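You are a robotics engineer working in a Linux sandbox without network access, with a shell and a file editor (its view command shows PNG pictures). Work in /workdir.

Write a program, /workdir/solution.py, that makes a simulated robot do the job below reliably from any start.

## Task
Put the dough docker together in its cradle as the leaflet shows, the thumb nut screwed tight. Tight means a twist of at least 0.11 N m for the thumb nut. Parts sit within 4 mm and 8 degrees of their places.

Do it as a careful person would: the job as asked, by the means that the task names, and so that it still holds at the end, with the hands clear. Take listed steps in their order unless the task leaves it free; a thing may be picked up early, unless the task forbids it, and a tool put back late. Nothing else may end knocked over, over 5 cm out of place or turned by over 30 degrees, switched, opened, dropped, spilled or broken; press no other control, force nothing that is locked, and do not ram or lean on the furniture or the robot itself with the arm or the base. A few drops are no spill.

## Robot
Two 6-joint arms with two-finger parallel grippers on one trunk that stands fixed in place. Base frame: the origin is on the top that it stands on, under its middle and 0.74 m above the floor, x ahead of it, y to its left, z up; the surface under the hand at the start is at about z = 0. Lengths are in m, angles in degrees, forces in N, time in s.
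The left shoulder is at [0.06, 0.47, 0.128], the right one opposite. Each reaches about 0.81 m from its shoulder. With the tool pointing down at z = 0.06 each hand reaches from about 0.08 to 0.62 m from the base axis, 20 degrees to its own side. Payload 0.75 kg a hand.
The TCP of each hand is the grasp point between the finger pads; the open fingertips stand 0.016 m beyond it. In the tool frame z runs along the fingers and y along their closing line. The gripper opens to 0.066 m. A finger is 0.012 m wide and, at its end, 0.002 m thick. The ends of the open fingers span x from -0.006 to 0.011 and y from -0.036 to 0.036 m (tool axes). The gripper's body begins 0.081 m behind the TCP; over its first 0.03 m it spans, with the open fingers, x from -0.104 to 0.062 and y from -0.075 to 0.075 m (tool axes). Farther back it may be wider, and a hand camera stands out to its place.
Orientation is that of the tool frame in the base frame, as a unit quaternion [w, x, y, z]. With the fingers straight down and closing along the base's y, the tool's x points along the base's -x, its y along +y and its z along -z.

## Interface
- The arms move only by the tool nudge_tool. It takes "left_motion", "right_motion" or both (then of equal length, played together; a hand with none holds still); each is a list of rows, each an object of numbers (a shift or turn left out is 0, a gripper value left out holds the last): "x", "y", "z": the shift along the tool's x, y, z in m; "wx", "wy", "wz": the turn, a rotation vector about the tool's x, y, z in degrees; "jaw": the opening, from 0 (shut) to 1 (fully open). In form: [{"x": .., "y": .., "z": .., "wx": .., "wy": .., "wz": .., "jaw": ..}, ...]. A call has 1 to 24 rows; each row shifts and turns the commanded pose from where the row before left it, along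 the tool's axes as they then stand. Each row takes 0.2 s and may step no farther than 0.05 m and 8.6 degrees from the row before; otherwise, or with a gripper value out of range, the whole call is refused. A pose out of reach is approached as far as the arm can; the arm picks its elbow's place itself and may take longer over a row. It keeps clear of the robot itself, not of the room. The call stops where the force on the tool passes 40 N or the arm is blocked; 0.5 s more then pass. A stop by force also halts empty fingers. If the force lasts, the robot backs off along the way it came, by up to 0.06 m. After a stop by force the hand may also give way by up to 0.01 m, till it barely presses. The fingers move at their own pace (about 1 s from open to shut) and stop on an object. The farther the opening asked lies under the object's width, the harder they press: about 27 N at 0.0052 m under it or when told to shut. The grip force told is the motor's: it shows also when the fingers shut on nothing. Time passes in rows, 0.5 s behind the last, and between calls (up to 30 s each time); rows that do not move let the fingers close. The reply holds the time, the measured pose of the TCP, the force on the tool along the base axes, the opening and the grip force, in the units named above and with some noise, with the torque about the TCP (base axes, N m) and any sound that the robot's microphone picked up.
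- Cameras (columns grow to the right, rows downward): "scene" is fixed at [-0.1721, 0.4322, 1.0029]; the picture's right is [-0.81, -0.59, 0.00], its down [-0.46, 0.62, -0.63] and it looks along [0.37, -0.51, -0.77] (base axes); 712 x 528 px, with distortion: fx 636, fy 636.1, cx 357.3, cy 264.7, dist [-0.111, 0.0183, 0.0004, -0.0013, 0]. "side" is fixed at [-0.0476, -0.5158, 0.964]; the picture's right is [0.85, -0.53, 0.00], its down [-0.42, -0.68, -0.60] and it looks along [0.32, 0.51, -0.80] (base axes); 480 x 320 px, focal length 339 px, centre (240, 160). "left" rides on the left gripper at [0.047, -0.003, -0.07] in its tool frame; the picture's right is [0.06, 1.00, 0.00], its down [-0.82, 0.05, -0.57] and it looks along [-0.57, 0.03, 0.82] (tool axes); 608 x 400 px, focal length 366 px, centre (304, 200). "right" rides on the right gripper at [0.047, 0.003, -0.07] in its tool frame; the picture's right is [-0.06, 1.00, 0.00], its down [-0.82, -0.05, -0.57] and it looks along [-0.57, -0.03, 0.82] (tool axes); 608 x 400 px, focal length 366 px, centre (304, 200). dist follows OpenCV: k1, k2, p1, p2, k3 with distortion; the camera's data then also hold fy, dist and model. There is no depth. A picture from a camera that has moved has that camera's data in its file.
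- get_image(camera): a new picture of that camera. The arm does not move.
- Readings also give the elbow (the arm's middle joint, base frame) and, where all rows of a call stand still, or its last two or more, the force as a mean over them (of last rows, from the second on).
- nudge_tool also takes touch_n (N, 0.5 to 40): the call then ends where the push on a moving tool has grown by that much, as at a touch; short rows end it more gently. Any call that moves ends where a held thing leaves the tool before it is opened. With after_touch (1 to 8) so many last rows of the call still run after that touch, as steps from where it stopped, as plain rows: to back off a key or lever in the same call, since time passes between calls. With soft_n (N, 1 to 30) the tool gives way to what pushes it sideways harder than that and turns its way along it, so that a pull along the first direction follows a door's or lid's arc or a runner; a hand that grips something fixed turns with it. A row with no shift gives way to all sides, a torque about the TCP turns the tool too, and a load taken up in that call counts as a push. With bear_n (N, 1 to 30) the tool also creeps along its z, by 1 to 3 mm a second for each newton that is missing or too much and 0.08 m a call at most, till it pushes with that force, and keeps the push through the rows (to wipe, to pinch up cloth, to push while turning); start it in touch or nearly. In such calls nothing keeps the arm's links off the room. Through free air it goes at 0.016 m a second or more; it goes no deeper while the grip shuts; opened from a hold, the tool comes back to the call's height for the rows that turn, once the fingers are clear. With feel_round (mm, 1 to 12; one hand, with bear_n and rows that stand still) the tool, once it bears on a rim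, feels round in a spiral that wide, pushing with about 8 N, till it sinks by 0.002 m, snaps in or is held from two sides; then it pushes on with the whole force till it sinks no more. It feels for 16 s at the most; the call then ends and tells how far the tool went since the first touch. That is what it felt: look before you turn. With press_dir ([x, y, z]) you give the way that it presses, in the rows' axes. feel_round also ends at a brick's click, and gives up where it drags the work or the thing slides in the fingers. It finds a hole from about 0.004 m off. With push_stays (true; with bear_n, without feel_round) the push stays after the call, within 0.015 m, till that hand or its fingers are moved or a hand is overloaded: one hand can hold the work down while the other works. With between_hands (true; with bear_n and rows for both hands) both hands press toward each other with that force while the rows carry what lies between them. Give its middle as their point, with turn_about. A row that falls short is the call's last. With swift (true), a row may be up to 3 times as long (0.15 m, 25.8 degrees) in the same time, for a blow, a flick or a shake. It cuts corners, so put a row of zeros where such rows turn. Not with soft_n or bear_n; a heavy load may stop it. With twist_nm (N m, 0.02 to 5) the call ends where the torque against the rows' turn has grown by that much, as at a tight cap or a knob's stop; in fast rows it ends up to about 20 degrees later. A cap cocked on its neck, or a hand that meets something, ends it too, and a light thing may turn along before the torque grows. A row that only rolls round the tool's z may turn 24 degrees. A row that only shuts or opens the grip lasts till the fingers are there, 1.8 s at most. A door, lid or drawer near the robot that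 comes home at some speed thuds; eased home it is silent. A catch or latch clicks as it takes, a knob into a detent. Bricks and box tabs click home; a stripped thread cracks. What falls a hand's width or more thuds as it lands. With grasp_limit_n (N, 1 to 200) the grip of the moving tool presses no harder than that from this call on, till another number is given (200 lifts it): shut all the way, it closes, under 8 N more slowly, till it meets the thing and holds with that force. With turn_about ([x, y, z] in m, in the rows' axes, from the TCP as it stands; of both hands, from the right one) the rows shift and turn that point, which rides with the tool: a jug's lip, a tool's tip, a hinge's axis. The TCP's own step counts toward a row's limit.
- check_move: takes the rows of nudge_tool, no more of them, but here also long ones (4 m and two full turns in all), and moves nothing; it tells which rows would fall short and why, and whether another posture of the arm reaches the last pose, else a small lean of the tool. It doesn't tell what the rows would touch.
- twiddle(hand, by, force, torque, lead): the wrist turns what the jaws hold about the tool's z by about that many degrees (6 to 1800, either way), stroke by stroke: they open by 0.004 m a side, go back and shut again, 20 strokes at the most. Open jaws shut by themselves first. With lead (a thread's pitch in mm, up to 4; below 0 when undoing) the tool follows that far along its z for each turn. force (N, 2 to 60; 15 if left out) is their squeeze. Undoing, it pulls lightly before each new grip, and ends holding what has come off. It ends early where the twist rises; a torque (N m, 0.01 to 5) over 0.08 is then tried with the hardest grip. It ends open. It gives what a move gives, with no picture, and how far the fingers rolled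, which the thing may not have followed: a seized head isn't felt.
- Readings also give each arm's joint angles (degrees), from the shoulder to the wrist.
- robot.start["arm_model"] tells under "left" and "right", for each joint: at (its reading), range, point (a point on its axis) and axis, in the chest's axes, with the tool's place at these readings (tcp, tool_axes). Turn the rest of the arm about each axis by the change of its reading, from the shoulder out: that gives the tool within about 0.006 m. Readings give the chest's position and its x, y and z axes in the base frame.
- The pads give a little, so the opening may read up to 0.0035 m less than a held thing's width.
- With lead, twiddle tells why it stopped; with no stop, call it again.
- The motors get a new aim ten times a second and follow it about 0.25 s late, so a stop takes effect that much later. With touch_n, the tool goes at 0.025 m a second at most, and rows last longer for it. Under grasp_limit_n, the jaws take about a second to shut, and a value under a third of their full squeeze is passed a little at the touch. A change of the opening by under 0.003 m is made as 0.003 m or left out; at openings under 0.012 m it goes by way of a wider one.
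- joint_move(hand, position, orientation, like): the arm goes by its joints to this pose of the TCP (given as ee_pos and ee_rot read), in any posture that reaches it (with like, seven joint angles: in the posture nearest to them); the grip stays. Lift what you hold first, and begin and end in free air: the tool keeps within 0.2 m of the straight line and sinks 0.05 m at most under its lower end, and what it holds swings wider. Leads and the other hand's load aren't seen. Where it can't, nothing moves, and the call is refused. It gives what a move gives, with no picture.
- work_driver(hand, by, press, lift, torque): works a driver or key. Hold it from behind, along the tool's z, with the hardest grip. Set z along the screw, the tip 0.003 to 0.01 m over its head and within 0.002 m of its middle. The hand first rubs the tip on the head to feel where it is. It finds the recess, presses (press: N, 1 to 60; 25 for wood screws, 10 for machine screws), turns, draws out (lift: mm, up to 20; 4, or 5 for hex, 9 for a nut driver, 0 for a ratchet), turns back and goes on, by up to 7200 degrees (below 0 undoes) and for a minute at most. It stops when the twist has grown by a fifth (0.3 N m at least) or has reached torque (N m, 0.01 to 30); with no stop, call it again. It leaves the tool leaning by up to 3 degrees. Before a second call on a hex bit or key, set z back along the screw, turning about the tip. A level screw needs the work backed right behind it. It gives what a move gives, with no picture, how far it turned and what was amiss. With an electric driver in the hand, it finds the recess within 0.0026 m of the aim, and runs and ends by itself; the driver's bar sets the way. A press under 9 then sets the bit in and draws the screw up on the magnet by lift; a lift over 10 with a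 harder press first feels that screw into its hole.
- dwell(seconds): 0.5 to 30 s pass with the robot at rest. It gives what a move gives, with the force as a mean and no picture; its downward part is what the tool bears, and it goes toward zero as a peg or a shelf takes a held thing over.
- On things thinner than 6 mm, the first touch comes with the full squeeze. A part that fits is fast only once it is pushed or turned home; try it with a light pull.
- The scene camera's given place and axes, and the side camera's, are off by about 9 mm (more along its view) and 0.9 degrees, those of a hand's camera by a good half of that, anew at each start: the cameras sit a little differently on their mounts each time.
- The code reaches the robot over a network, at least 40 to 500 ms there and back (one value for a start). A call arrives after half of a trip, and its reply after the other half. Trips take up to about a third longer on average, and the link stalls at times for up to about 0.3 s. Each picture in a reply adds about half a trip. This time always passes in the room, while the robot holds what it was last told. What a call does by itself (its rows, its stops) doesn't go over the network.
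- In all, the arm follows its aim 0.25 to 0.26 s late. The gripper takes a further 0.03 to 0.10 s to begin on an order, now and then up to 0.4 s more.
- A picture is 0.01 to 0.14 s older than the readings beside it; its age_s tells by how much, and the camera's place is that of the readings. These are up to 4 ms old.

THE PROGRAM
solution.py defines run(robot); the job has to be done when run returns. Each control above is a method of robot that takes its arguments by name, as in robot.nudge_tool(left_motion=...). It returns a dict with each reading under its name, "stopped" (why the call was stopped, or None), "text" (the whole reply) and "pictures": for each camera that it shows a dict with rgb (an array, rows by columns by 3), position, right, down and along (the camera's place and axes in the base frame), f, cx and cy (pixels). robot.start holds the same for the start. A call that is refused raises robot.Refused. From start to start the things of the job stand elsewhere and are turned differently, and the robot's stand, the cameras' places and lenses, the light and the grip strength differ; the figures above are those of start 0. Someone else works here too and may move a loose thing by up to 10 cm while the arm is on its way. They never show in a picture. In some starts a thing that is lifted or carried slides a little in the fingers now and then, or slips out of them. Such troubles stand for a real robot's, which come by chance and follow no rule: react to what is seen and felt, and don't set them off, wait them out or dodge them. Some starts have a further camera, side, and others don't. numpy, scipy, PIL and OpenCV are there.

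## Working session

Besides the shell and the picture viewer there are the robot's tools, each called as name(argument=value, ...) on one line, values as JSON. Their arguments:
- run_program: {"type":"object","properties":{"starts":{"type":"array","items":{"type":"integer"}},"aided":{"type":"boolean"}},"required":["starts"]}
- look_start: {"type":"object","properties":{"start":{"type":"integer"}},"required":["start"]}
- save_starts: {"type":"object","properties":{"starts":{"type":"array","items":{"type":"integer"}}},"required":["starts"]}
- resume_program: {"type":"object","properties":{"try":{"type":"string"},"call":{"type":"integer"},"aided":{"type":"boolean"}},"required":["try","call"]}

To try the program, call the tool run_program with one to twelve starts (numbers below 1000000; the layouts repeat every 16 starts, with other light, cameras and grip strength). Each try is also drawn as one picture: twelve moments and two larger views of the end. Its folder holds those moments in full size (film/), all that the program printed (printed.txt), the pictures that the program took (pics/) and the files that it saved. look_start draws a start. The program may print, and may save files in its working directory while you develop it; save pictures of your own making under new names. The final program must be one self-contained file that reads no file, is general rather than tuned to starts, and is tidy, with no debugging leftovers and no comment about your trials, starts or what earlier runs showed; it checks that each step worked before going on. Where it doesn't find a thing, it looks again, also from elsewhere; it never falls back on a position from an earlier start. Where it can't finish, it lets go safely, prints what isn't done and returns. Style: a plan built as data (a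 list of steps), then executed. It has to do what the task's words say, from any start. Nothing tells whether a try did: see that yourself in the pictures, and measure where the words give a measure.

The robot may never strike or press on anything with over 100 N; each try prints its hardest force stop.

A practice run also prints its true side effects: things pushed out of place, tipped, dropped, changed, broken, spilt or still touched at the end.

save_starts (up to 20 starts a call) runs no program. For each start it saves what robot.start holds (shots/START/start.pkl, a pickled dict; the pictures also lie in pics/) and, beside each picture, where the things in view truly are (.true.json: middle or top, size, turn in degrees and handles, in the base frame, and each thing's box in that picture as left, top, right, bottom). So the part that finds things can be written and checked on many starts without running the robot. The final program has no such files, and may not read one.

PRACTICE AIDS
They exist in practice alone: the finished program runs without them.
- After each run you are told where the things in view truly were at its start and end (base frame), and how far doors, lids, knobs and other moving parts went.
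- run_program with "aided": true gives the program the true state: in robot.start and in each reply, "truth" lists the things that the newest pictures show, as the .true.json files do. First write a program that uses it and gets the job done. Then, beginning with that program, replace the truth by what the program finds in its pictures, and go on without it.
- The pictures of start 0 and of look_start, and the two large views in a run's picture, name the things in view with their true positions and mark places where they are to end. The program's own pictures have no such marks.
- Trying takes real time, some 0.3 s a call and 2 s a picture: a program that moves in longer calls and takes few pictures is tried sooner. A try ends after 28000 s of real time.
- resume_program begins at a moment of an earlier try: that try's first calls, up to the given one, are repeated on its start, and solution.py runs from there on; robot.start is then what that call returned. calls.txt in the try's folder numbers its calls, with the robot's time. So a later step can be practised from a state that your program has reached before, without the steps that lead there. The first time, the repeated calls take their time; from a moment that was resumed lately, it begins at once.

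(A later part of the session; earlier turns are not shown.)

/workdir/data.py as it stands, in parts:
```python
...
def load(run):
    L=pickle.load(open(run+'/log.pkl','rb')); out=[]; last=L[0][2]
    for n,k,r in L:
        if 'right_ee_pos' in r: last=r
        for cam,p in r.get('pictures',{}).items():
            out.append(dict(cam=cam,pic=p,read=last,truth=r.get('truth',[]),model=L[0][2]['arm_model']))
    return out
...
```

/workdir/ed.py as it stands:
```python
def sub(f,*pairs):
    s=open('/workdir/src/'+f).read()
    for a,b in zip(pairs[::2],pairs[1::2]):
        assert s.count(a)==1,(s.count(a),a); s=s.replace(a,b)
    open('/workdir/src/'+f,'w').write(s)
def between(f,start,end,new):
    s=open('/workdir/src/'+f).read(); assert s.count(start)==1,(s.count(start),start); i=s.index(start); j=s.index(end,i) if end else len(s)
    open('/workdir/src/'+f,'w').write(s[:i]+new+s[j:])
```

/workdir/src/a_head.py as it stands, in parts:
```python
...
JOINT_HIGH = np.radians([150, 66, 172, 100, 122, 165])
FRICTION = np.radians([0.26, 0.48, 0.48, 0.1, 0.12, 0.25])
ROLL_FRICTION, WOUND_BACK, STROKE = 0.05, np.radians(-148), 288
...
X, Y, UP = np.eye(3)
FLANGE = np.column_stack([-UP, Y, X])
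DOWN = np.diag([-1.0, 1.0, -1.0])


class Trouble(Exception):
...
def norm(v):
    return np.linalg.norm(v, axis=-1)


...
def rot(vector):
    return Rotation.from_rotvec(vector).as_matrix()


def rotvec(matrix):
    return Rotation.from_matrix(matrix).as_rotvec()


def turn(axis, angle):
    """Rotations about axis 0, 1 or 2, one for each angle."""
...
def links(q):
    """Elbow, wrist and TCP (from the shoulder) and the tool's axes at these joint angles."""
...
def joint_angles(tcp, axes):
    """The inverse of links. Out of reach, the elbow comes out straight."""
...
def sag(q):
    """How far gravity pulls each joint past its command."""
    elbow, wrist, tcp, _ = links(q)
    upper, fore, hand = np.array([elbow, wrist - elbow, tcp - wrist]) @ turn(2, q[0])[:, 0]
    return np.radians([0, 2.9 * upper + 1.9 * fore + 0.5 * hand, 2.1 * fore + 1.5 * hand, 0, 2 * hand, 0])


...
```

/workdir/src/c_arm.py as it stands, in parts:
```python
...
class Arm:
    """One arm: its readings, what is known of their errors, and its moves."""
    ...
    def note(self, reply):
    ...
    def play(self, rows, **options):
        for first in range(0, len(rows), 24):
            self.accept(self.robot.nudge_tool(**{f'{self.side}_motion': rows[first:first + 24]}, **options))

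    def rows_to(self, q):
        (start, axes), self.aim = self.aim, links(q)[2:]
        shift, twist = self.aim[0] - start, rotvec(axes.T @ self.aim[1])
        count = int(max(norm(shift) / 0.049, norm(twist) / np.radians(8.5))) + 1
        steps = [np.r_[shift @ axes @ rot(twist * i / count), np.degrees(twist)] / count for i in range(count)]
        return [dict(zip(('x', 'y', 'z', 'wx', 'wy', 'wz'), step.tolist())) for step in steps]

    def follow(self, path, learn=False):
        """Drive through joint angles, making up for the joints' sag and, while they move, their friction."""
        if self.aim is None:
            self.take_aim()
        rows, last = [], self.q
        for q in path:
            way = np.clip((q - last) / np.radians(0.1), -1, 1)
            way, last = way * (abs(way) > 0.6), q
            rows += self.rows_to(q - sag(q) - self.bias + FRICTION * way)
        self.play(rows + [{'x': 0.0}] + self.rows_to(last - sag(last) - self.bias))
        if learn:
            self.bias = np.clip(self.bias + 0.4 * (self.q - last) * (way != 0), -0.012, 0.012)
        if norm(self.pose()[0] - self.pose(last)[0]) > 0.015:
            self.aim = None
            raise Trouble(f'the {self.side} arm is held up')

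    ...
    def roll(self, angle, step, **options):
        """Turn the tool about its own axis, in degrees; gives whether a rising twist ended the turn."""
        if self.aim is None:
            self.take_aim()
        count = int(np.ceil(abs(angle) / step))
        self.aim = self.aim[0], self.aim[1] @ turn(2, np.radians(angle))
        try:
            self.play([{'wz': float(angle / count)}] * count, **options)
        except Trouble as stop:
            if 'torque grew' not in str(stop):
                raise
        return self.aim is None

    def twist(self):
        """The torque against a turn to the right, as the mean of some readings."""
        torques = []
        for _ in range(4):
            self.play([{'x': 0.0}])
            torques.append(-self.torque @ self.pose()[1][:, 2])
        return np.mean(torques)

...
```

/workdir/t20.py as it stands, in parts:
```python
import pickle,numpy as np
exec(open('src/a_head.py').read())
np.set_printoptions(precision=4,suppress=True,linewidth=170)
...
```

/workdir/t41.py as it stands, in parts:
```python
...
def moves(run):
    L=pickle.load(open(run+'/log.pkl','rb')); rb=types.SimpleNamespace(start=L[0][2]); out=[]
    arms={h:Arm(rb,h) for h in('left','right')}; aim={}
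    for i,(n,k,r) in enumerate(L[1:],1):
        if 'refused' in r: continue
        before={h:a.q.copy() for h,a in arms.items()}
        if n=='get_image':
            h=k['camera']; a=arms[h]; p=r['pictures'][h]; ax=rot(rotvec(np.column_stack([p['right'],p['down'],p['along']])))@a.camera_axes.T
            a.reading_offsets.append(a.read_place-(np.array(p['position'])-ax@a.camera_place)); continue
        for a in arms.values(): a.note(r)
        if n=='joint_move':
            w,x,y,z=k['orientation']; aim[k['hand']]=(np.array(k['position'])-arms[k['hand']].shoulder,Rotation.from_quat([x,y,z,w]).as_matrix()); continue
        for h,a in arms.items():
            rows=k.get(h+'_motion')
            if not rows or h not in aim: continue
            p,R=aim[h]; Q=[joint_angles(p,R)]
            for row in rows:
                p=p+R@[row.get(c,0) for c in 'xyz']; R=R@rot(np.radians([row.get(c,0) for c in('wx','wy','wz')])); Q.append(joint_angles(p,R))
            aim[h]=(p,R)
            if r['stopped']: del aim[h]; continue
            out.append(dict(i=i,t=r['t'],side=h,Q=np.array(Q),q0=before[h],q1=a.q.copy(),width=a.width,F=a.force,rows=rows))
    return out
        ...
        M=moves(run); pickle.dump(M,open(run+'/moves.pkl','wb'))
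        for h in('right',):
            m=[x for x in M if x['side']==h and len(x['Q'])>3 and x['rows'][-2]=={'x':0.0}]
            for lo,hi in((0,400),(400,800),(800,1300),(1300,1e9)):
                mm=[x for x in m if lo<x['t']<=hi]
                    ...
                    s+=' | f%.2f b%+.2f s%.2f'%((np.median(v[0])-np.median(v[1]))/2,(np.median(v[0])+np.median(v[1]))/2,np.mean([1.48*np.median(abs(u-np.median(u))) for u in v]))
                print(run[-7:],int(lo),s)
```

```bash
cd /workdir && export OMP_NUM_THREADS=1 OPENBLAS_NUM_THREADS=1; cat > t42.py <<'E'
from lib import *
def drift(run,mode,h='right'):
    L=pickle.load(open(run+'/log.pkl','rb')); rb=types.SimpleNamespace(start=L[0][2]); a=Arm(rb,h); aim=None; out=[]
    for i,(n,k,r) in enumerate(L[1:],1):
        if 'refused' in r or n=='get_image': continue
        a.note(r)
        if n=='joint_move':
            if k['hand']==h:
                if aim is not None: break
                w,x,y,z=k['orientation']; aim=(np.array(k['position'])-a.shoulder,Rotation.from_quat([x,y,z,w]).as_matrix())
            continue
        rows=k.get(h+'_motion')
        if not rows: continue
        p,R=aim
        for row in rows:
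            d=np.array([row.get(c,0) for c in 'xyz'],float); w=np.array([row.get(c,0) for c in('wx','wy','wz')],float)
            p,R=mode(p,R,d,w)
        aim=p,R
        if r['stopped']: break
        q=joint_angles(p,R); e=links(q+sag(q)); m=links(a.q); out.append(np.r_[i,(m[2]-e[2])*1e3,np.degrees(rotvec(m[3]@e[3].T))])
    return np.array(out)
plain=lambda p,R,d,w:(p+R@d,R@rot(np.radians(w)))
if __name__=='__main__':
  for run in('runs/013_start12','runs/013_start2','runs/013_start15'):
    for name,mode in dict(plain=plain,r4=lambda p,R,d,w:plain(p,R,d.round(4),w),r3=lambda p,R,d,w:plain(p,R,d.round(3),w),w1=lambda p,R,d,w:plain(p,R,d,w.round(1)),w2=lambda p,R,d,w:plain(p,R,d,w.round(2)),
        pr4=lambda p,R,d,w:((p+R@d).round(4),R@rot(np.radians(w)))).items():
        o=drift(run,mode); print(run[-7:],name,len(o),' '.join(str(np.median(c[:,1:4],0).round(1)) for c in np.array_split(o,6)),np.median(o[-60:,4:],0).round(2))
E
python t42.py; python - <<'E'
import pickle,collections,re
c=collections.Counter()
for run in ('runs/013_start12','runs/013_start15'):
    for n,k,r in pickle.load(open('/workdir/'+run+'/log.pkl','rb'))[1:]:
        for l in r.get('text','').split('\n'):
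            if not re.match(r'(left|right)_|t:|chest',l): c[re.sub(r'[-\d.]+','#',l)[:200]]+=1
for k,v in c.most_common(14): print(v,k)
E
```

```text
start12 plain 707 [-0.   0.4  0.9] [-0.1  0.9  2.3] [0.3 0.5 2.8] [1.9 0.7 4.5] [0.6 0.5 2.6] [-0.4  2.1  2.5] [-0.32  0.58 -0.15]
start12 r4 707 [0.5 0.4 0.6] [0.4 0.3 0.4] [0.4 0.2 0.4] [1.  0.  1.7] [-0.7 -0.3  0.1] [-1.3  0.3  0.1] [-0.32  0.58 -0.15]
start12 r3 707 [ -1.9 -11.2  13.5] [ -6.6 -28.2  16.4] [ -7.1 -32.   23.7] [  2.7 -36.   28.1] [ 17.9 -28.6  31.7] [ 24.7 -25.9  47.8] [-0.23  0.69 -0.15]
start12 w1 707 [ 9.4 -0.2 -5.4] [ 7.9  1.4 -4.8] [10.6 -0.8 -6. ] [ 31.4  -5.8 -26.8] [ 26.    2.  -22.1] [ 25.7   4.5 -19.8] [-10.04   3.65  -8.52]
start12 w2 707 [-0.3  0.3  0.8] [-0.1  0.6  2.2] [-0.3  0.8  3. ] [1.3 0.6 4.3] [1.7 0.8 2.9] [0.7 2.  2.9] [ 0.   -0.    0.03]
start12 pr4 707 [-0.3  0.7  1.1] [-0.5  2.4  1.8] [0.3 2.6 2.8] [2.1 2.2 4.1] [1.2 2.1 2.2] [1.2 2.8 1.5] [-0.32  0.58 -0.15]
_start2 plain 578 [0.9 0.5 1.1] [1.2 1.1 2.5] [1.6 1.4 1. ] [1.7 2.1 2.4] [1.7 2.3 2. ] [2.1 1.2 1.5] [-0.21 -0.07  0.  ]
_start2 r4 578 [0.7 0.2 0.4] [0.3 0.7 1. ] [ 1.3  0.7 -0.4] [1.3 0.6 1.7] [1.2 0.7 1.6] [1.7 0.2 1.3] [-0.2  -0.07  0.  ]
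_start2 r3 578 [-8.5 -2.5  2.2] [-14.5  -8.    5.7] [-18.8 -12.5   7.9] [-21.5  -1.8  13.5] [-24.9   3.5  24.9] [-23.6   4.   21.6] [-0.22 -0.14  0.  ]
_start2 w1 578 [23.7  3.1 -1. ] [23.5  4.5 -0.9] [28.7  6.6 -0.6] [30.5  7.4  1.5] [33.8 19.9  7.7] [33.3 16.9  7.3] [-1.46 -2.23 -8.37]
_start2 w2 578 [0.6 0.7 1.1] [1.  0.9 2.3] [0.8 0.9 1. ] [1.  1.5 2.2] [0.6 1.8 1.1] [0.7 0.6 0.1] [-0.05 -0.05  0.04]
_start2 pr4 578 [0.9 0.1 1. ] [ 1.9 -0.2  3.1] [ 1.7 -0.6  1.8] [0.9 0.  3.4] [1.2 0.1 4.2] [ 1.8 -1.4  4.4] [-0.2  -0.06  0.  ]
start15 plain 488 [ 1.1 -0.1  1. ] [-0.1  0.  -0.3] [-1.4  0.7 -0.2] [-1.1  0.5 -0.8] [-2.6  0.2 -0.4] [-3.3  0.3  1.6] [ 0.4  -0.08 -0.04]
start15 r4 488 [0.6 0.4 1.2] [-0.1  0.2  0.3] [-0.2  0.6  0.7] [-0.   0.9  0.3] [-0.7  1.  -0. ] [-1.2  0.4  2. ] [ 0.4  -0.07 -0.04]
start15 r3 488 [-3.5  0.1  1.7] [-7.2 -1.   5. ] [-12.   -1.    7.1] [-16.4  -8.6  -1.1] [-31.3 -19.7   2.3] [-47.5 -24.5   9.2] [ 0.45 -0.23 -0.03]
start15 w1 488 [11.1 -1.2 -7.7] [10.4 -2.6 -8. ] [  6.5  -1.  -11.2] [-2.8 -2.2 -8.9] [-8.5 -0.8 -6.1] [-11.4   0.6   3.1] [ 6.4  -2.65  3.17]
start15 w2 488 [ 1.  -0.1  1. ] [-0.1  0.  -0.3] [-1.4  0.4 -0.3] [-0.8  0.2 -0.2] [-1.8  0.1  0. ] [-2.2  0.2  1.4] [ 0.21 -0.16 -0.11]
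start15 pr4 488 [ 0.6 -0.6  0.9] [-0.3 -1.3  0.5] [-1.5 -0.4  0.6] [-1.5 -0.4  0.9] [-2.7 -1.9  1.2] [-3.1 -1.8  3.7] [ 0.41 -0.08 -0.04]
1227 right joints allow a turn about the tool's z of: [#, #]
380 taken
251 left joints allow a turn about the tool's z of: [#, #]
2 stopped in row # (right hand): the torque grew by the amount asked; the commanded pose is now the measured one
```

```bash
cd /workdir && export OMP_NUM_THREADS=1 OPENBLAS_NUM_THREADS=1; sed -i "s/p=p+R@\[row.get(c,0) for c in 'xyz'\]; R=R@rot(np.radians(\[row.get(c,0) for c in('wx','wy','wz')\]))/p=p+R@[round(row.get(c,0),4) for c in 'xyz']; R=R@rot(np.radians([round(row.get(c,0),2) for c in('wx','wy','wz')]))/" t41.py; sed -i "s/for h in('right',):/for h in('right','left'):/; s/print(run\[-7:\],int(lo),s)/print(run[-7:],h[0],int(lo),s)/; s/((0,400),(400,800),(800,1300),(1300,1e9))/((0,700),(700,1e9))/" t41.py; python t41.py runs/013_* 2>/dev/null
```

```text
_start0 r 0  | f0.22 b+0.11 s0.11 | f0.60 b+0.08 s0.15 | f0.59 b-0.16 s0.19 | f-0.02 b-0.05 s0.10 | f0.16 b-0.02 s0.14 | f0.15 b+0.02 s0.19
_start0 r 700  | f0.31 b+0.00 s0.04 | f0.63 b+0.10 s0.15 | f0.53 b-0.10 s0.17 | f0.03 b-0.01 s0.09 | f0.17 b-0.02 s0.20 | f0.25 b+0.03 s0.13
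_start0 l 0  | fnan b+nan snan | f0.75 b+0.14 s0.15 | f0.51 b-0.13 s0.12 | f0.01 b+0.02 s0.02 | f0.32 b+0.10 s0.11 | f0.17 b+0.25 s0.05
_start0 l 700  | f0.38 b+0.09 s0.03 | f0.81 b+0.23 s0.07 | f0.57 b-0.22 s0.16 | fnan b+nan snan | f0.13 b+0.12 s0.18 | f0.29 b-0.16 s0.08
start11 r 0  | fnan b+nan snan | f0.63 b+0.07 s0.14 | f0.46 b-0.16 s0.12 | f0.10 b+0.01 s0.13 | f0.21 b+0.08 s0.17 | f0.25 b+0.00 s0.16
start11 r 700  | fnan b+nan snan | f0.75 b+0.10 s0.07 | f0.31 b-0.18 s0.13 | f0.01 b+0.05 s0.03 | f0.27 b+0.14 s0.19 | f0.19 b+0.12 s0.21
start11 l 0  | f0.25 b+0.04 s0.10 | f0.80 b+0.07 s0.18 | f0.45 b-0.11 s0.21 | f0.08 b-0.03 s0.12 | f0.09 b+0.02 s0.21 | f0.21 b-0.02 s0.09
start11 l 700  | f0.32 b+0.07 s0.05 | f0.75 b+0.11 s0.23 | f0.52 b-0.21 s0.26 | f0.07 b-0.03 s0.03 | f0.10 b+0.04 s0.18 | f0.26 b+0.04 s0.13
start12 r 0  | f0.29 b+0.02 s0.12 | f0.63 b-0.14 s0.17 | f0.47 b+0.19 s0.19 | f0.12 b+0.07 s0.10 | f0.16 b-0.04 s0.16 | f0.27 b-0.01 s0.17
start12 r 700  | f0.30 b-0.04 s0.05 | f0.66 b-0.14 s0.18 | f0.41 b+0.27 s0.22 | f0.06 b+0.04 s0.08 | f0.14 b-0.04 s0.16 | f0.25 b-0.03 s0.13
start12 l 0  | fnan b+nan snan | f0.86 b+0.06 s0.29 | f0.45 b-0.52 s0.39 | f0.19 b+0.07 s0.02 | f0.22 b+0.50 s0.12 | f0.54 b+0.06 s0.04
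start12 l 700  | f0.47 b-0.00 s0.00 | f0.77 b+0.15 s0.07 | f0.50 b-0.53 s0.28 | fnan b+nan snan | f0.13 b+0.49 s0.23 | f0.32 b+0.12 s0.11
start15 r 0  | f0.29 b-0.07 s0.08 | f0.73 b+0.01 s0.12 | f0.48 b-0.04 s0.20 | f0.06 b-0.02 s0.11 | f0.12 b-0.02 s0.16 | f0.25 b-0.04 s0.16
start15 r 700  | f0.26 b-0.04 s0.08 | f0.81 b-0.04 s0.21 | f0.42 b+0.09 s0.24 | f0.07 b+0.04 s0.06 | f0.11 b+0.01 s0.20 | f0.33 b-0.13 s0.19
start15 l 0  | f0.29 b-0.13 s0.00 | f0.79 b-0.00 s0.14 | f0.45 b-0.11 s0.13 | f-0.02 b-0.04 s0.04 | f0.19 b+0.05 s0.16 | f0.22 b-0.21 s0.19
start15 l 700  | f0.31 b-0.10 s0.07 | f0.76 b+0.03 s0.15 | f0.49 b-0.04 s0.21 | f0.18 b+0.11 s0.07 | f0.16 b+0.08 s0.21 | f0.23 b-0.14 s0.18
_start2 r 0  | f0.29 b+0.03 s0.11 | f0.68 b+0.01 s0.14 | f0.61 b-0.13 s0.20 | f0.05 b-0.01 s0.08 | f0.14 b+0.03 s0.18 | f0.24 b+0.07 s0.13
_start2 r 700  | f0.33 b+0.04 s0.06 | f0.66 b+0.09 s0.21 | f0.53 b-0.15 s0.26 | f0.04 b+0.01 s0.10 | f0.10 b+0.03 s0.21 | f0.22 b+0.07 s0.16
_start2 l 0  | fnan b+nan snan | f0.75 b-0.05 s0.10 | f0.52 b-0.01 s0.25 | fnan b+nan snan | f0.22 b-0.09 s0.04 | f0.23 b+0.08 s0.08
_start2 l 700  | f0.33 b+0.10 s0.07 | f0.80 b+0.14 s0.20 | f0.55 b-0.20 s0.32 | f0.09 b-0.08 s0.12 | f0.12 b+0.05 s0.23 | f0.35 b+0.11 s0.17
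_start3 r 0  | f0.25 b+0.00 s0.12 | f0.60 b-0.14 s0.21 | f0.48 b+0.23 s0.16 | f0.08 b-0.12 s0.30 | f0.15 b-0.07 s0.13 | f0.24 b-0.06 s0.14
_start3 r 700  | f0.22 b-0.06 s0.10 | f0.57 b-0.14 s0.19 | f0.49 b+0.28 s0.26 | f0.13 b+0.11 s0.13 | f0.11 b-0.07 s0.20 | f0.25 b-0.11 s0.15
_start3 l 0  | fnan b+nan snan | fnan b+nan snan | fnan b+nan snan | fnan b+nan snan | fnan b+nan snan | fnan b+nan snan
_start5 r 0  | f0.20 b+0.07 s0.07 | f0.69 b-0.12 s0.17 | f0.50 b+0.19 s0.24 | f0.05 b+0.07 s0.13 | f0.10 b-0.14 s0.19 | f0.25 b+0.03 s0.16
_start5 r 700  | f0.22 b+0.06 s0.09 | f0.84 b-0.11 s0.21 | f0.60 b+0.22 s0.26 | f0.11 b+0.08 s0.10 | f0.16 b-0.11 s0.25 | f0.32 b+0.05 s0.18
_start5 l 0  | f0.26 b+0.13 s0.03 | f0.72 b-0.13 s0.10 | f0.47 b+0.24 s0.09 | f0.26 b-0.05 s0.07 | f0.13 b-0.17 s0.10 | f0.27 b+0.09 s0.07
_start5 l 700  | f0.31 b+0.13 s0.10 | f0.75 b-0.14 s0.09 | f0.38 b+0.43 s0.15 | f0.02 b-0.02 s0.16 | f0.10 b-0.31 s0.24 | f0.09 b-0.08 s0.06
_start6 r 0  | f0.31 b-0.04 s0.08 | f0.80 b-0.13 s0.13 | f0.49 b+0.25 s0.22 | f0.08 b+0.05 s0.10 | f0.14 b-0.10 s0.18 | f0.28 b+0.03 s0.10
_start6 r 700  | f0.36 b-0.05 s0.06 | f0.80 b-0.21 s0.15 | f0.49 b+0.35 s0.32 | f0.07 b+0.02 s0.08 | f0.14 b-0.15 s0.23 | f0.32 b-0.05 s0.16
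_start6 l 0  | f0.35 b-0.13 s0.00 | f0.71 b-0.09 s0.08 | f0.41 b+0.19 s0.08 | f0.16 b-0.13 s0.08 | f0.26 b-0.15 s0.16 | f0.43 b-0.09 s0.03
_start6 l 700  | f0.31 b-0.13 s0.01 | f0.73 b-0.16 s0.16 | f0.39 b+0.37 s0.25 | f0.25 b-0.12 s0.12 | f0.19 b-0.20 s0.15 | f0.32 b-0.06 s0.18
```

```bash
cd /workdir && export OMP_NUM_THREADS=1 OPENBLAS_NUM_THREADS=1; cat > t43.py <<'E'
from lib import *
D=[[] for _ in range(6)]
for run in sorted(glob.glob('runs/013_*')):
    M=pickle.load(open(run+'/moves.pkl','rb'))
    for h in('left','right'):
        mm=[x for x in M if x['side']==h and len(x['Q'])>3 and x['rows'][-2]=={'x':0.0} and x['t']<1800]
        if len(mm)<200: continue
        push=np.array([x['Q'][-2]-x['Q'][-1] for x in mm]); cmd=np.array([x['Q'][-2]+sag(x['Q'][-1]) for x in mm]); q0=np.array([x['q0'] for x in mm]); q1=np.array([x['q1'] for x in mm]); n=np.array([len(x['Q']) for x in mm])
        for j in range(6):
            v=[np.median((cmd-q1)[(push[:,j]*d>0.9*FRICTION[j])&((q1-q0)[:,j]*d>0.002),j]) for d in(1,-1)]; b=np.mean(v)
            s=np.sign(push[:,j]); ok=(abs(push[:,j])>0.55*FRICTION[j])&(n<10)
            D[j]+=list(np.degrees(np.c_[(cmd[:,j]-b-q0[:,j])*s,(q1-q0)[:,j]*s][ok]))
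for j in range(6):
    d=np.array(D[j]); print('joint',j,'FF',np.degrees(FRICTION[j]).round(2))
    for lo,hi in zip((0,.2,.4,.6,.8,1,1.3,1.7,2.5),(.2,.4,.6,.8,1,1.3,1.7,2.5,6)):
        m=(d[:,0]>lo)&(d[:,0]<=hi)
        if m.sum()>8: print('   push %.2f moved %.2f lag %.2f sd %.2f n%d'%(d[m,0].mean(),np.median(d[m,1]),np.median(d[m,0]-d[m,1]),1.48*np.median(abs(d[m,0]-d[m,1]-np.median(d[m,0]-d[m,1]))),m.sum()))
E
python t43.py 2>/dev/null
```

```text
joint 0 FF 0.26
   push 0.14 moved -0.00 lag 0.13 sd 0.05 n59
   push 0.32 moved 0.02 lag 0.29 sd 0.07 n399
   push 0.47 moved 0.09 lag 0.37 sd 0.08 n269
   push 0.66 moved 0.30 lag 0.33 sd 0.09 n20
   push 1.16 moved 0.86 lag 0.28 sd 0.12 n11
   push 2.22 moved 2.11 lag 0.22 sd 0.13 n18
   push 3.91 moved 3.41 lag 0.26 sd 0.13 n82
joint 1 FF 0.48
   push 0.11 moved -0.00 lag 0.11 sd 0.14 n11
   push 0.33 moved 0.01 lag 0.32 sd 0.09 n79
   push 0.50 moved 0.02 lag 0.48 sd 0.09 n249
   push 0.71 moved 0.07 lag 0.64 sd 0.11 n344
   push 0.90 moved 0.13 lag 0.77 sd 0.15 n367
   push 1.13 moved 0.32 lag 0.80 sd 0.18 n378
   push 1.48 moved 0.73 lag 0.76 sd 0.21 n185
   push 2.07 moved 1.32 lag 0.74 sd 0.21 n202
   push 3.54 moved 2.63 lag 0.66 sd 0.18 n203
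joint 2 FF 0.48
   push 0.13 moved -0.07 lag 0.24 sd 0.16 n38
   push 0.32 moved -0.00 lag 0.31 sd 0.12 n150
   push 0.50 moved 0.07 lag 0.44 sd 0.13 n259
   push 0.69 moved 0.18 lag 0.50 sd 0.20 n274
   push 0.89 moved 0.34 lag 0.55 sd 0.26 n180
   push 1.15 moved 0.62 lag 0.53 sd 0.25 n161
   push 1.51 moved 0.97 lag 0.54 sd 0.23 n287
   push 2.02 moved 1.39 lag 0.60 sd 0.25 n293
   push 3.84 moved 3.28 lag 0.50 sd 0.22 n540
joint 3 FF 0.1
   push 0.14 moved 0.03 lag 0.10 sd 0.10 n362
   push 0.28 moved 0.13 lag 0.15 sd 0.13 n495
   push 0.47 moved 0.35 lag 0.11 sd 0.16 n73
   push 0.67 moved 0.51 lag 0.14 sd 0.15 n19
   push 0.90 moved 0.75 lag 0.13 sd 0.08 n11
   push 1.10 moved 0.90 lag 0.13 sd 0.13 n15
   push 1.54 moved 1.45 lag 0.03 sd 0.18 n10
   push 2.09 moved 1.88 lag 0.12 sd 0.08 n17
joint 4 FF 0.12
   push 0.13 moved -0.01 lag 0.13 sd 0.19 n178
   push 0.29 moved 0.13 lag 0.16 sd 0.20 n349
   push 0.49 moved 0.32 lag 0.16 sd 0.22 n238
   push 0.69 moved 0.56 lag 0.12 sd 0.23 n106
   push 0.90 moved 0.73 lag 0.18 sd 0.18 n110
   push 1.16 moved 1.01 lag 0.15 sd 0.16 n260
   push 1.44 moved 1.22 lag 0.20 sd 0.18 n173
   push 2.11 moved 1.96 lag 0.14 sd 0.19 n135
   push 4.41 moved 4.37 lag 0.17 sd 0.18 n599
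joint 5 FF 0.25
   push 0.15 moved 0.01 lag 0.14 sd 0.08 n77
   push 0.31 moved 0.05 lag 0.24 sd 0.10 n444
   push 0.48 moved 0.18 lag 0.30 sd 0.15 n352
   push 0.68 moved 0.33 lag 0.33 sd 0.21 n86
   push 0.89 moved 0.52 lag 0.38 sd 0.19 n30
   push 1.15 moved 0.86 lag 0.32 sd 0.14 n32
   push 1.49 moved 1.16 lag 0.35 sd 0.13 n35
   push 2.05 moved 1.72 lag 0.30 sd 0.15 n67
   push 4.04 moved 3.66 lag 0.31 sd 0.18 n83
```

```bash
cd /workdir && python - <<'E'
from ed import *
between('c_arm.py','    def rows_to','    def follow','''    def row(self, shift, twist):
        """A row (m, degrees), rounded as the robot takes it, so that the commanded pose stays known."""
        shift, twist = np.round(shift, 4), np.round(twist, 2)
        self.aim = self.aim[0] + self.aim[1] @ shift, self.aim[1] @ rot(np.radians(twist))
        steps = zip(('x', 'y', 'z', 'wx', 'wy', 'wz'), np.r_[shift, twist].tolist())
        return {name: step for name, step in steps if step} or STILL

    def rows_to(self, q):
        tcp, axes = links(q)[2:]

        def remainder():
            return (tcp - self.aim[0]) @ self.aim[1], np.degrees(rotvec(self.aim[1].T @ axes))

        count = int(max(norm(np.array(remainder())) / [0.049, 8.5])) + 1
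        return [self.row(*np.divide(remainder(), left)) for left in range(count, 0, -1)]

''')
sub('c_arm.py',"rows + [{'x': 0.0}] +","rows + [STILL] +","self.play([{'x': 0.0}])","self.play([STILL])",
"""        self.aim = self.aim[0], self.aim[1] @ turn(2, np.radians(angle))
""","","self.play([{'wz': float(angle / count)}] * count, **options)","self.play([self.row(np.zeros(3), UP * angle / count) for _ in range(count)], **options)")
sub('a_head.py','[0.26, 0.48, 0.48, 0.1, 0.12, 0.25]','[0.31, 0.68, 0.5, 0.12, 0.15, 0.3]',"DOWN = np.diag([-1.0, 1.0, -1.0])\n","DOWN = np.diag([-1.0, 1.0, -1.0])\nSTILL = {'x': 0.0}\n")
E
sed -n '/THREAD 11 /,/THREAD 12/p' runs/013_start2/log.txt | grep -v "  line\|settle" | cut -c1-150 | awk '!/held up/ || ++n<4' | head -50; grep -c "held up" runs/013_start2/log.txt;  grep "TROUBLE" runs/013_start2/log.txt | cut -c13- | sort | uniq -c;  sed -n '/THREAD 7 /,/THREAD 8/p' runs/013_start3/log.txt | grep -v "  line\|settle" | cut -c1-150 | head -60; sed -n 4p runs/013_start3/log.txt
```

```text
 873  1848s === THREAD 11 spacer
 873  1848s SEARCH spacer
 891  1906s TROUBLE the right arm is held up
 898  1928s TROUBLE the right arm is held up
 910  1971s TROUBLE the right arm is held up
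1535  3984s TROUBLE no spacer that can be grasped was found
1535  3984s RECOVER [([0.381, -0.088, 0.095], 2)]
1535  3984s === THREAD 11 spacer
1535  3984s SEARCH spacer
2199  6147s TROUBLE no spacer that can be grasped was found
2199  6147s RECOVER [([0.381, -0.088, 0.095], 2)]
2199  6147s === THREAD 11 spacer
2199  6147s SEARCH spacer
2646  7619s sight left [530.9 -44.2 6.5] q 0.896 [-0.0 -0.0] err[-0.1 0.8 1.5] tilt 180 yaw -61.0 cost 4.680 lean 30
2648  7622s sight left [530.9 -44.5 6.7] q 0.897 [-0.0 -0.0] err[-0.1 0.5 1.7] tilt 180 yaw -61.0 cost 4.677 lean 30
2660  7641s held [1.6 0.1 12.7] [-28.4 0.1] q 0.868 w 19.100
2663  7651s held [2.2 0.1 11.2] [-28.3 0.1] q 0.990 w 19.100
2668  7659s laid [174.7 -39.5 5.0] 1
2674  7680s sight right [174.9 -39.7 4.9] q 0.904 [-0.0 -0.0]  cost 0.069 lean 0
2676  7683s sight right [174.7 -40.3 5.7] q 0.850 [-0.0 -0.0]  cost 0.069 lean 0
2689  7703s held [4.0 -0.1 14.6] [0.9 2.0] q 0.802 w 19.200
2695  7716s held [3.8 -0.0 14.9] [2.6 0.8] q 0.911 w 19.200
2695  7716s tip [283.7 -81.2 175.2] q 0.804 1.000 [0.9, 0.68, 0.82] off [-2.1 8.5] [([0.381, -0.088, 0.095], 2)]
2705  7731s held [3.9 -0.1 14.8] [2.8 0.7] q 0.897 w 19.200
2707  7735s TROUBLE the spacer does not go down the axle
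2708  7737s RECOVER [([0.381, -0.088, 0.095], 2)]
2709  7738s === THREAD 11 spacer
2715  7748s held [3.9 -0.1 14.9] [3.0 0.5] q 0.910 w 19.200
2715  7748s tip [283.5 -81.1 175.4] q 0.815 1.000 [0.83, 0.74, 0.88] off [-2.3 8.6] [([0.381, -0.088, 0.095], 2)]
2724  7761s held [3.8 -0.1 14.9] [3.2 0.3] q 0.883 w 19.200
2726  7766s TROUBLE the spacer does not go down the axle
2727  7768s RECOVER [([0.381, -0.088, 0.095], 2)]
2731  7776s held [4.3 -0.1 14.3] [0.5 0.1] q 0.819 w 19.200
2736  7784s laid [239.0 -160.5 19.0] 1
2776  7885s === THREAD 11 spacer
2779  7896s on_stack None None None None [([0.381, -0.089, 0.095], 2)]
2781  7901s on_stack None None None None [([0.381, -0.089, 0.095], 2)]
2783  7906s on_stack None None None None [([0.381, -0.089, 0.095], 2)]
2786  7914s sight right [239.0 -159.9 20.0] q 0.852 [-0.0 0.0] err[-1.0 1.1 1.0] tilt 180 yaw -115.0 cost 3.385 lean 15
2788  7918s sight right [238.9 -160.2 20.0] q 0.827 [-0.0 0.0] err[-1.1 0.8 1.0] tilt 180 yaw -115.0 cost 3.301 lean 15
2790  7921s sight right [238.8 -159.8 20.8] q 0.884 [-0.0 -0.0] err[-1.2 1.2 1.8] tilt 180 yaw -115.0 cost 3.307 lean 15
2799  7935s held [2.9 0.1 12.5] [-11.3 4.7] q 0.784 w 19.300
2802  7947s held [4.0 0.3 11.1] [-11.9 3.9] q 0.765 w 19.300
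2807  7956s laid [237.3 -173.0 19.0] 1
2810  7961s sight right [237.2 -172.8 19.7] q 0.812 [-0.0 0.0] err[-0.8 1.2 0.7] tilt 180 yaw 128.0 cost 0.370 lean 0
2812  7964s sight right [237.8 -172.6 19.9] q 0.827 [-0.0 0.0] err[-0.2 1.4 0.9] tilt 180 yaw 128.0 cost 0.386 lean 0
2817  7972s held [2.5 0.0 11.4] [-0.4 0.2] q 0.808 w 19.100
2824  7988s held [1.9 -0.1 12.0] [2.0 0.9] q 0.903 w 19.100
2824  7988s tip [283.8 -81.2 174.4] q 0.790 0.980 [0.85, 0.73, 0.8] off [-2.1 8.2] [([0.381, -0.089, 0.095], 2)]
2837  8008s held [2.2 -0.0 11.6] [2.6 1.1] q 0.874 w 19.100
25
      2 TROUBLE no spacer that can be grasped was found
      1 TROUBLE the fingers did not close on the wheel
      8 TROUBLE the fingers do not get down round the wheel
     11 TROUBLE the left arm is held up
     14 TROUBLE the right arm is held up
      1 TROUBLE the right arm stopped: stopped in row 12 (right hand): the torque grew by the amount asked; the commanded pose is now the measured one
      1 TROUBLE the right arm stopped: stopped in row 5 (right hand): the held thing left the tool; the commanded pose is now the measured one
      3 TROUBLE the spacer does not go down the axle
      9 TROUBLE the wheel does not go down the axle
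      1 TROUBLE the wheel does not look the same twice
 237   404s === THREAD 7 spacer
 243   425s TROUBLE the spacer is not where it was
 243   425s RECOVER [([0.33, -0.139, 0.095], 1)]
 243   425s === THREAD 7 spacer
 249   446s sight right [144.4 -72.0 10.1] q 0.750 [57.3 -1.4] err[-8.6 -1.0 0.1] tilt 90 yaw 89.0 cost 5.307 lean 2
 251   448s TROUBLE the spacer is not where it was
 251   448s RECOVER [([0.33, -0.139, 0.095], 1)]
 252   451s === THREAD 7 spacer
 255   459s TROUBLE the spacer is not where it was
 255   459s RECOVER [([0.33, -0.139, 0.095], 1)]
 255   459s === THREAD 7 spacer
 258   467s sight right [470.7 -46.2 5.3] q 0.839 [-0.0 0.0] err[-7.3 -0.2 0.3] tilt 180 yaw 21.0 cost 3.772 lean 15
 260   471s sight right [470.4 -47.0 6.2] q 0.806 [0.0 0.0] err[-7.6 -1.0 1.2] tilt 180 yaw 21.0 cost 1.898 lean 0
 262   474s sight right [470.5 -46.3 5.6] q 0.842 [0.0 0.0] err[-7.5 -0.3 0.6] tilt 180 yaw 21.0 cost 3.531 lean 15
 264   478s sight right [470.0 -47.6 7.5] q 0.908 [-0.0 -0.0] err[-8.0 -1.6 2.5] tilt 180 yaw 21.0 cost 1.912 lean 0
 266   482s sight right [470.5 -46.2 5.5] q 0.835 [-0.0 -0.0] err[-7.5 -0.2 0.5] tilt 180 yaw 21.0 cost 3.650 lean 15
 268   485s sight right [470.1 -47.0 4.8] q 0.810 [-0.0 -0.0] err[-7.9 -1.0 -0.2] tilt 180 yaw 21.0 cost 1.895 lean 0
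 268   485s TROUBLE the spacer does not look the same twice
 268   485s RECOVER [([0.33, -0.139, 0.095], 1)]
 309   574s === THREAD 7 spacer
 314   596s TROUBLE the spacer cannot be grasped
 314   596s RECOVER [([0.33, -0.139, 0.095], 1)]
 315   600s === THREAD 7 spacer
 321   626s TROUBLE the spacer is not where it was
 321   626s RECOVER [([0.33, -0.139, 0.095], 1)]
 321   626s === THREAD 7 spacer
 326   645s sight right [143.9 -72.5 11.3] q 0.778 [57.3 -0.7] err[-9.1 -1.5 1.3] tilt 90 yaw 89.0 cost 5.284 lean 15
 328   648s sight right [143.9 -72.5 10.7] q 0.813 [-57.3 -0.2] err[-9.1 -1.5 0.7] tilt 90 yaw 89.0 cost 4.906 lean 15
 330   653s sight right [143.7 -72.1 10.7] q 0.801 [-57.3 -0.2] err[-9.3 -1.1 0.7] tilt 90 yaw 89.0 cost 4.599 lean 15
 332   655s sight right [143.7 -72.3 10.8] q 0.763 [-57.3 -0.2] err[-9.3 -1.3 0.8] tilt 90 yaw 89.0 cost 4.599 lean 15
 339   664s held [1.9 -0.2 13.2] [-55.0 1.7] q 0.743 w 20.200
 343   677s held [2.3 -0.0 12.4] [-54.9 0.2] q 0.781 w 19.800
 348   684s laid [174.9 -62.6 19.0] 1
 353   698s sight right [175.0 -63.4 19.1] q 0.830 [-0.0 0.0] err[-8.0 -1.4 0.1] tilt 0 yaw -7.0 cost 0.008 lean 0
 355   700s sight right [175.1 -63.0 19.1] q 0.870 [-0.0 -0.0] err[-7.9 -1.0 0.1] tilt 0 yaw -7.0 cost 0.008 lean 0
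 362   709s held [3.9 -0.0 11.7] [-1.2 -0.4] q 0.893 w 19.800
 368   718s held [3.5 -0.1 12.1] [1.7 -0.9] q 0.893 w 19.800
 368   718s tip [226.7 -137.8 176.1] q 0.815 1.000 [0.82, 0.8, 0.82] off [-0.9 3.3] [([0.33, -0.139, 0.095], 1)]
 373   724s held [3.6 -0.1 12.0] [2.2 0.1] q 0.914 w 19.800
 384   742s on_stack [226.6 -138.0 99.4] 0.815 0 err[-8.4 -2.0 1.4] tilt 2 yaw -11.0 [([0.33, -0.139, 0.095], 2)]
 384   742s === THREAD 8 wheel
  36    75s loose w(367,-42)0.96 s(440,-340)0.94 s(470,-47)0.93 s(273,-81)0.98 n(457,-193)0.90 w(187,102)0.98 w(297,64)0.98 s(153,-59)0.87 w(381,-269)0.98 s(257,-215)0.98 b(365,-185)0.97 w(292,-325)0.97 b(132,-153)1.00 w(195,-328)0.98 s(144,-73)0.89
```

```bash
cd /workdir && sed -n '/THREAD 11 /,/THREAD 12/p' runs/013_start12/log.txt | cut -c1-150 | head -24; head -3 runs/013_start11/log.txt; grep -A40 "THREAD .* wheel" runs/013_start11/log.txt | grep "THREAD\|on_stack" | grep -A1 wheel | grep on_stack | cut -c1-150
```

```text
 519   849s === THREAD 11 spacer
 524   862s sight left [239.6 139.6 18.9] q 0.892 [-0.0 -0.0] err[-4.4 1.6 -0.1] tilt 0 yaw -68.0 cost 2.509 lean 0
 526   864s sight left [239.6 139.7 18.7] q 0.871 [0.0 -0.0] err[-4.4 1.7 -0.3] tilt 0 yaw -68.0 cost 2.584 lean 0
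 530   870s settle [-0.2 -0.1 0.9] 4
 531   871s   line [0.3 -0.4 -1.1] F [-0.3 -0.1 0.2]
 534   875s settle [0.4 0.1 2.0] 3
 536   878s   line [-0.4 0.6 -1.1] F [0.0 0.3 -1.1]
 537   878s held [1.1 -0.1 11.2] [1.9 0.2] q 0.863 w 19.400
 539   881s held [1.1 -0.1 11.3] [2.0 0.3] q 0.875 w 19.400
 540   883s   line [1.9 2.5 1.9] F [-1.0 2.5 0.1]
 541   884s   line [1.8 1.9 2.1] F [-0.9 0.9 0.1]
 543   888s   line [1.9 0.0 -2.4] F [0.5 0.0 -0.5]
 544   888s laid [239.5 53.2 19.0] 1
 550   906s sight right [239.0 52.7 19.9] q 0.877 [-0.0 0.0] err[-4.0 1.7 0.9] tilt 0 yaw -62.0 cost 0.013 lean 0
 552   908s sight right [238.9 52.9 19.7] q 0.840 [-0.0 0.0] err[-4.1 1.9 0.7] tilt 0 yaw -62.0 cost 0.012 lean 0
 564   924s settle [-2.3 -0.1 -6.1] 12
 565   926s   line [0.6 4.2 8.1] F [0.2 1.3 0.7]
 565   926s TROUBLE the fingers do not get down round the spacer
 565   926s RECOVER [([0.381, -0.139, 0.095], 1)]
 566   928s === THREAD 11 spacer
 566   928s SEARCH spacer
 577   962s sight right [239.0 52.6 19.6] q 0.832 [0.0 -0.0] err[-4.0 1.6 0.6] tilt 0 yaw -62.0 cost 0.014 lean 0
 579   964s sight right [239.1 52.7 19.7] q 0.877 [-0.0 -0.0] err[-3.9 1.7 0.7] tilt 0 yaw -62.0 cost 0.013 lean 0
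 591   980s settle [-2.6 0.2 -6.7] 12
  38    84s survey foot [285.2 11.7 0.0] yaw 0.493 q 0.583 [([0.381, 0.01, 0.095], 0)]
  38    84s left [0.4 0.1 0.1 -0.0 1.0 -0.5] [1.7 -0.6 0.2] [0.5 -0.4 -0.0] [-4.6 -2.3 3.7]
  38    84s right [0.7 0.1 -0.2 -0.7 -1.1 0.7] [-1.7 0.6 -0.5] [0.4 -0.2 0.0] [-5.7 2.8 -1.8]
 107   203s on_stack [284.1 12.1 49.3] 0.880 -0 err[-0.9 2.1 1.3] tilt 0 yaw 119.0 [([0.381, 0.01, 0.095], 0)]
 183   315s on_stack [284.8 12.5 68.7] 0.806 1 err[-0.2 1.5 0.7] tilt 1 yaw -179.0 [([0.38, 0.011, 0.095], 1)]
 277   467s on_stack [284.7 14.6 88.2] 0.779 1 err[-0.3 1.6 0.2] tilt 2 yaw -60.0 [([0.381, 0.011, 0.095], 2)]
 372   619s on_stack [285.5 16.3 108.1] 0.743 1 err[-0.5 1.3 0.1] tilt 2 yaw -180.0 [([0.381, 0.011, 0.095], 2)]
 501   838s on_stack [285.8 17.7 127.6] 0.753 1 err[-0.2 1.7 0.6] tilt 2 yaw 30.0 [([0.381, 0.012, 0.095], 2)]
 574   940s on_stack [286.1 18.7 147.4] 0.766 1 err[0.1 1.7 0.4] tilt 2 yaw -120.0 [([0.381, 0.012, 0.095], 2)]
```

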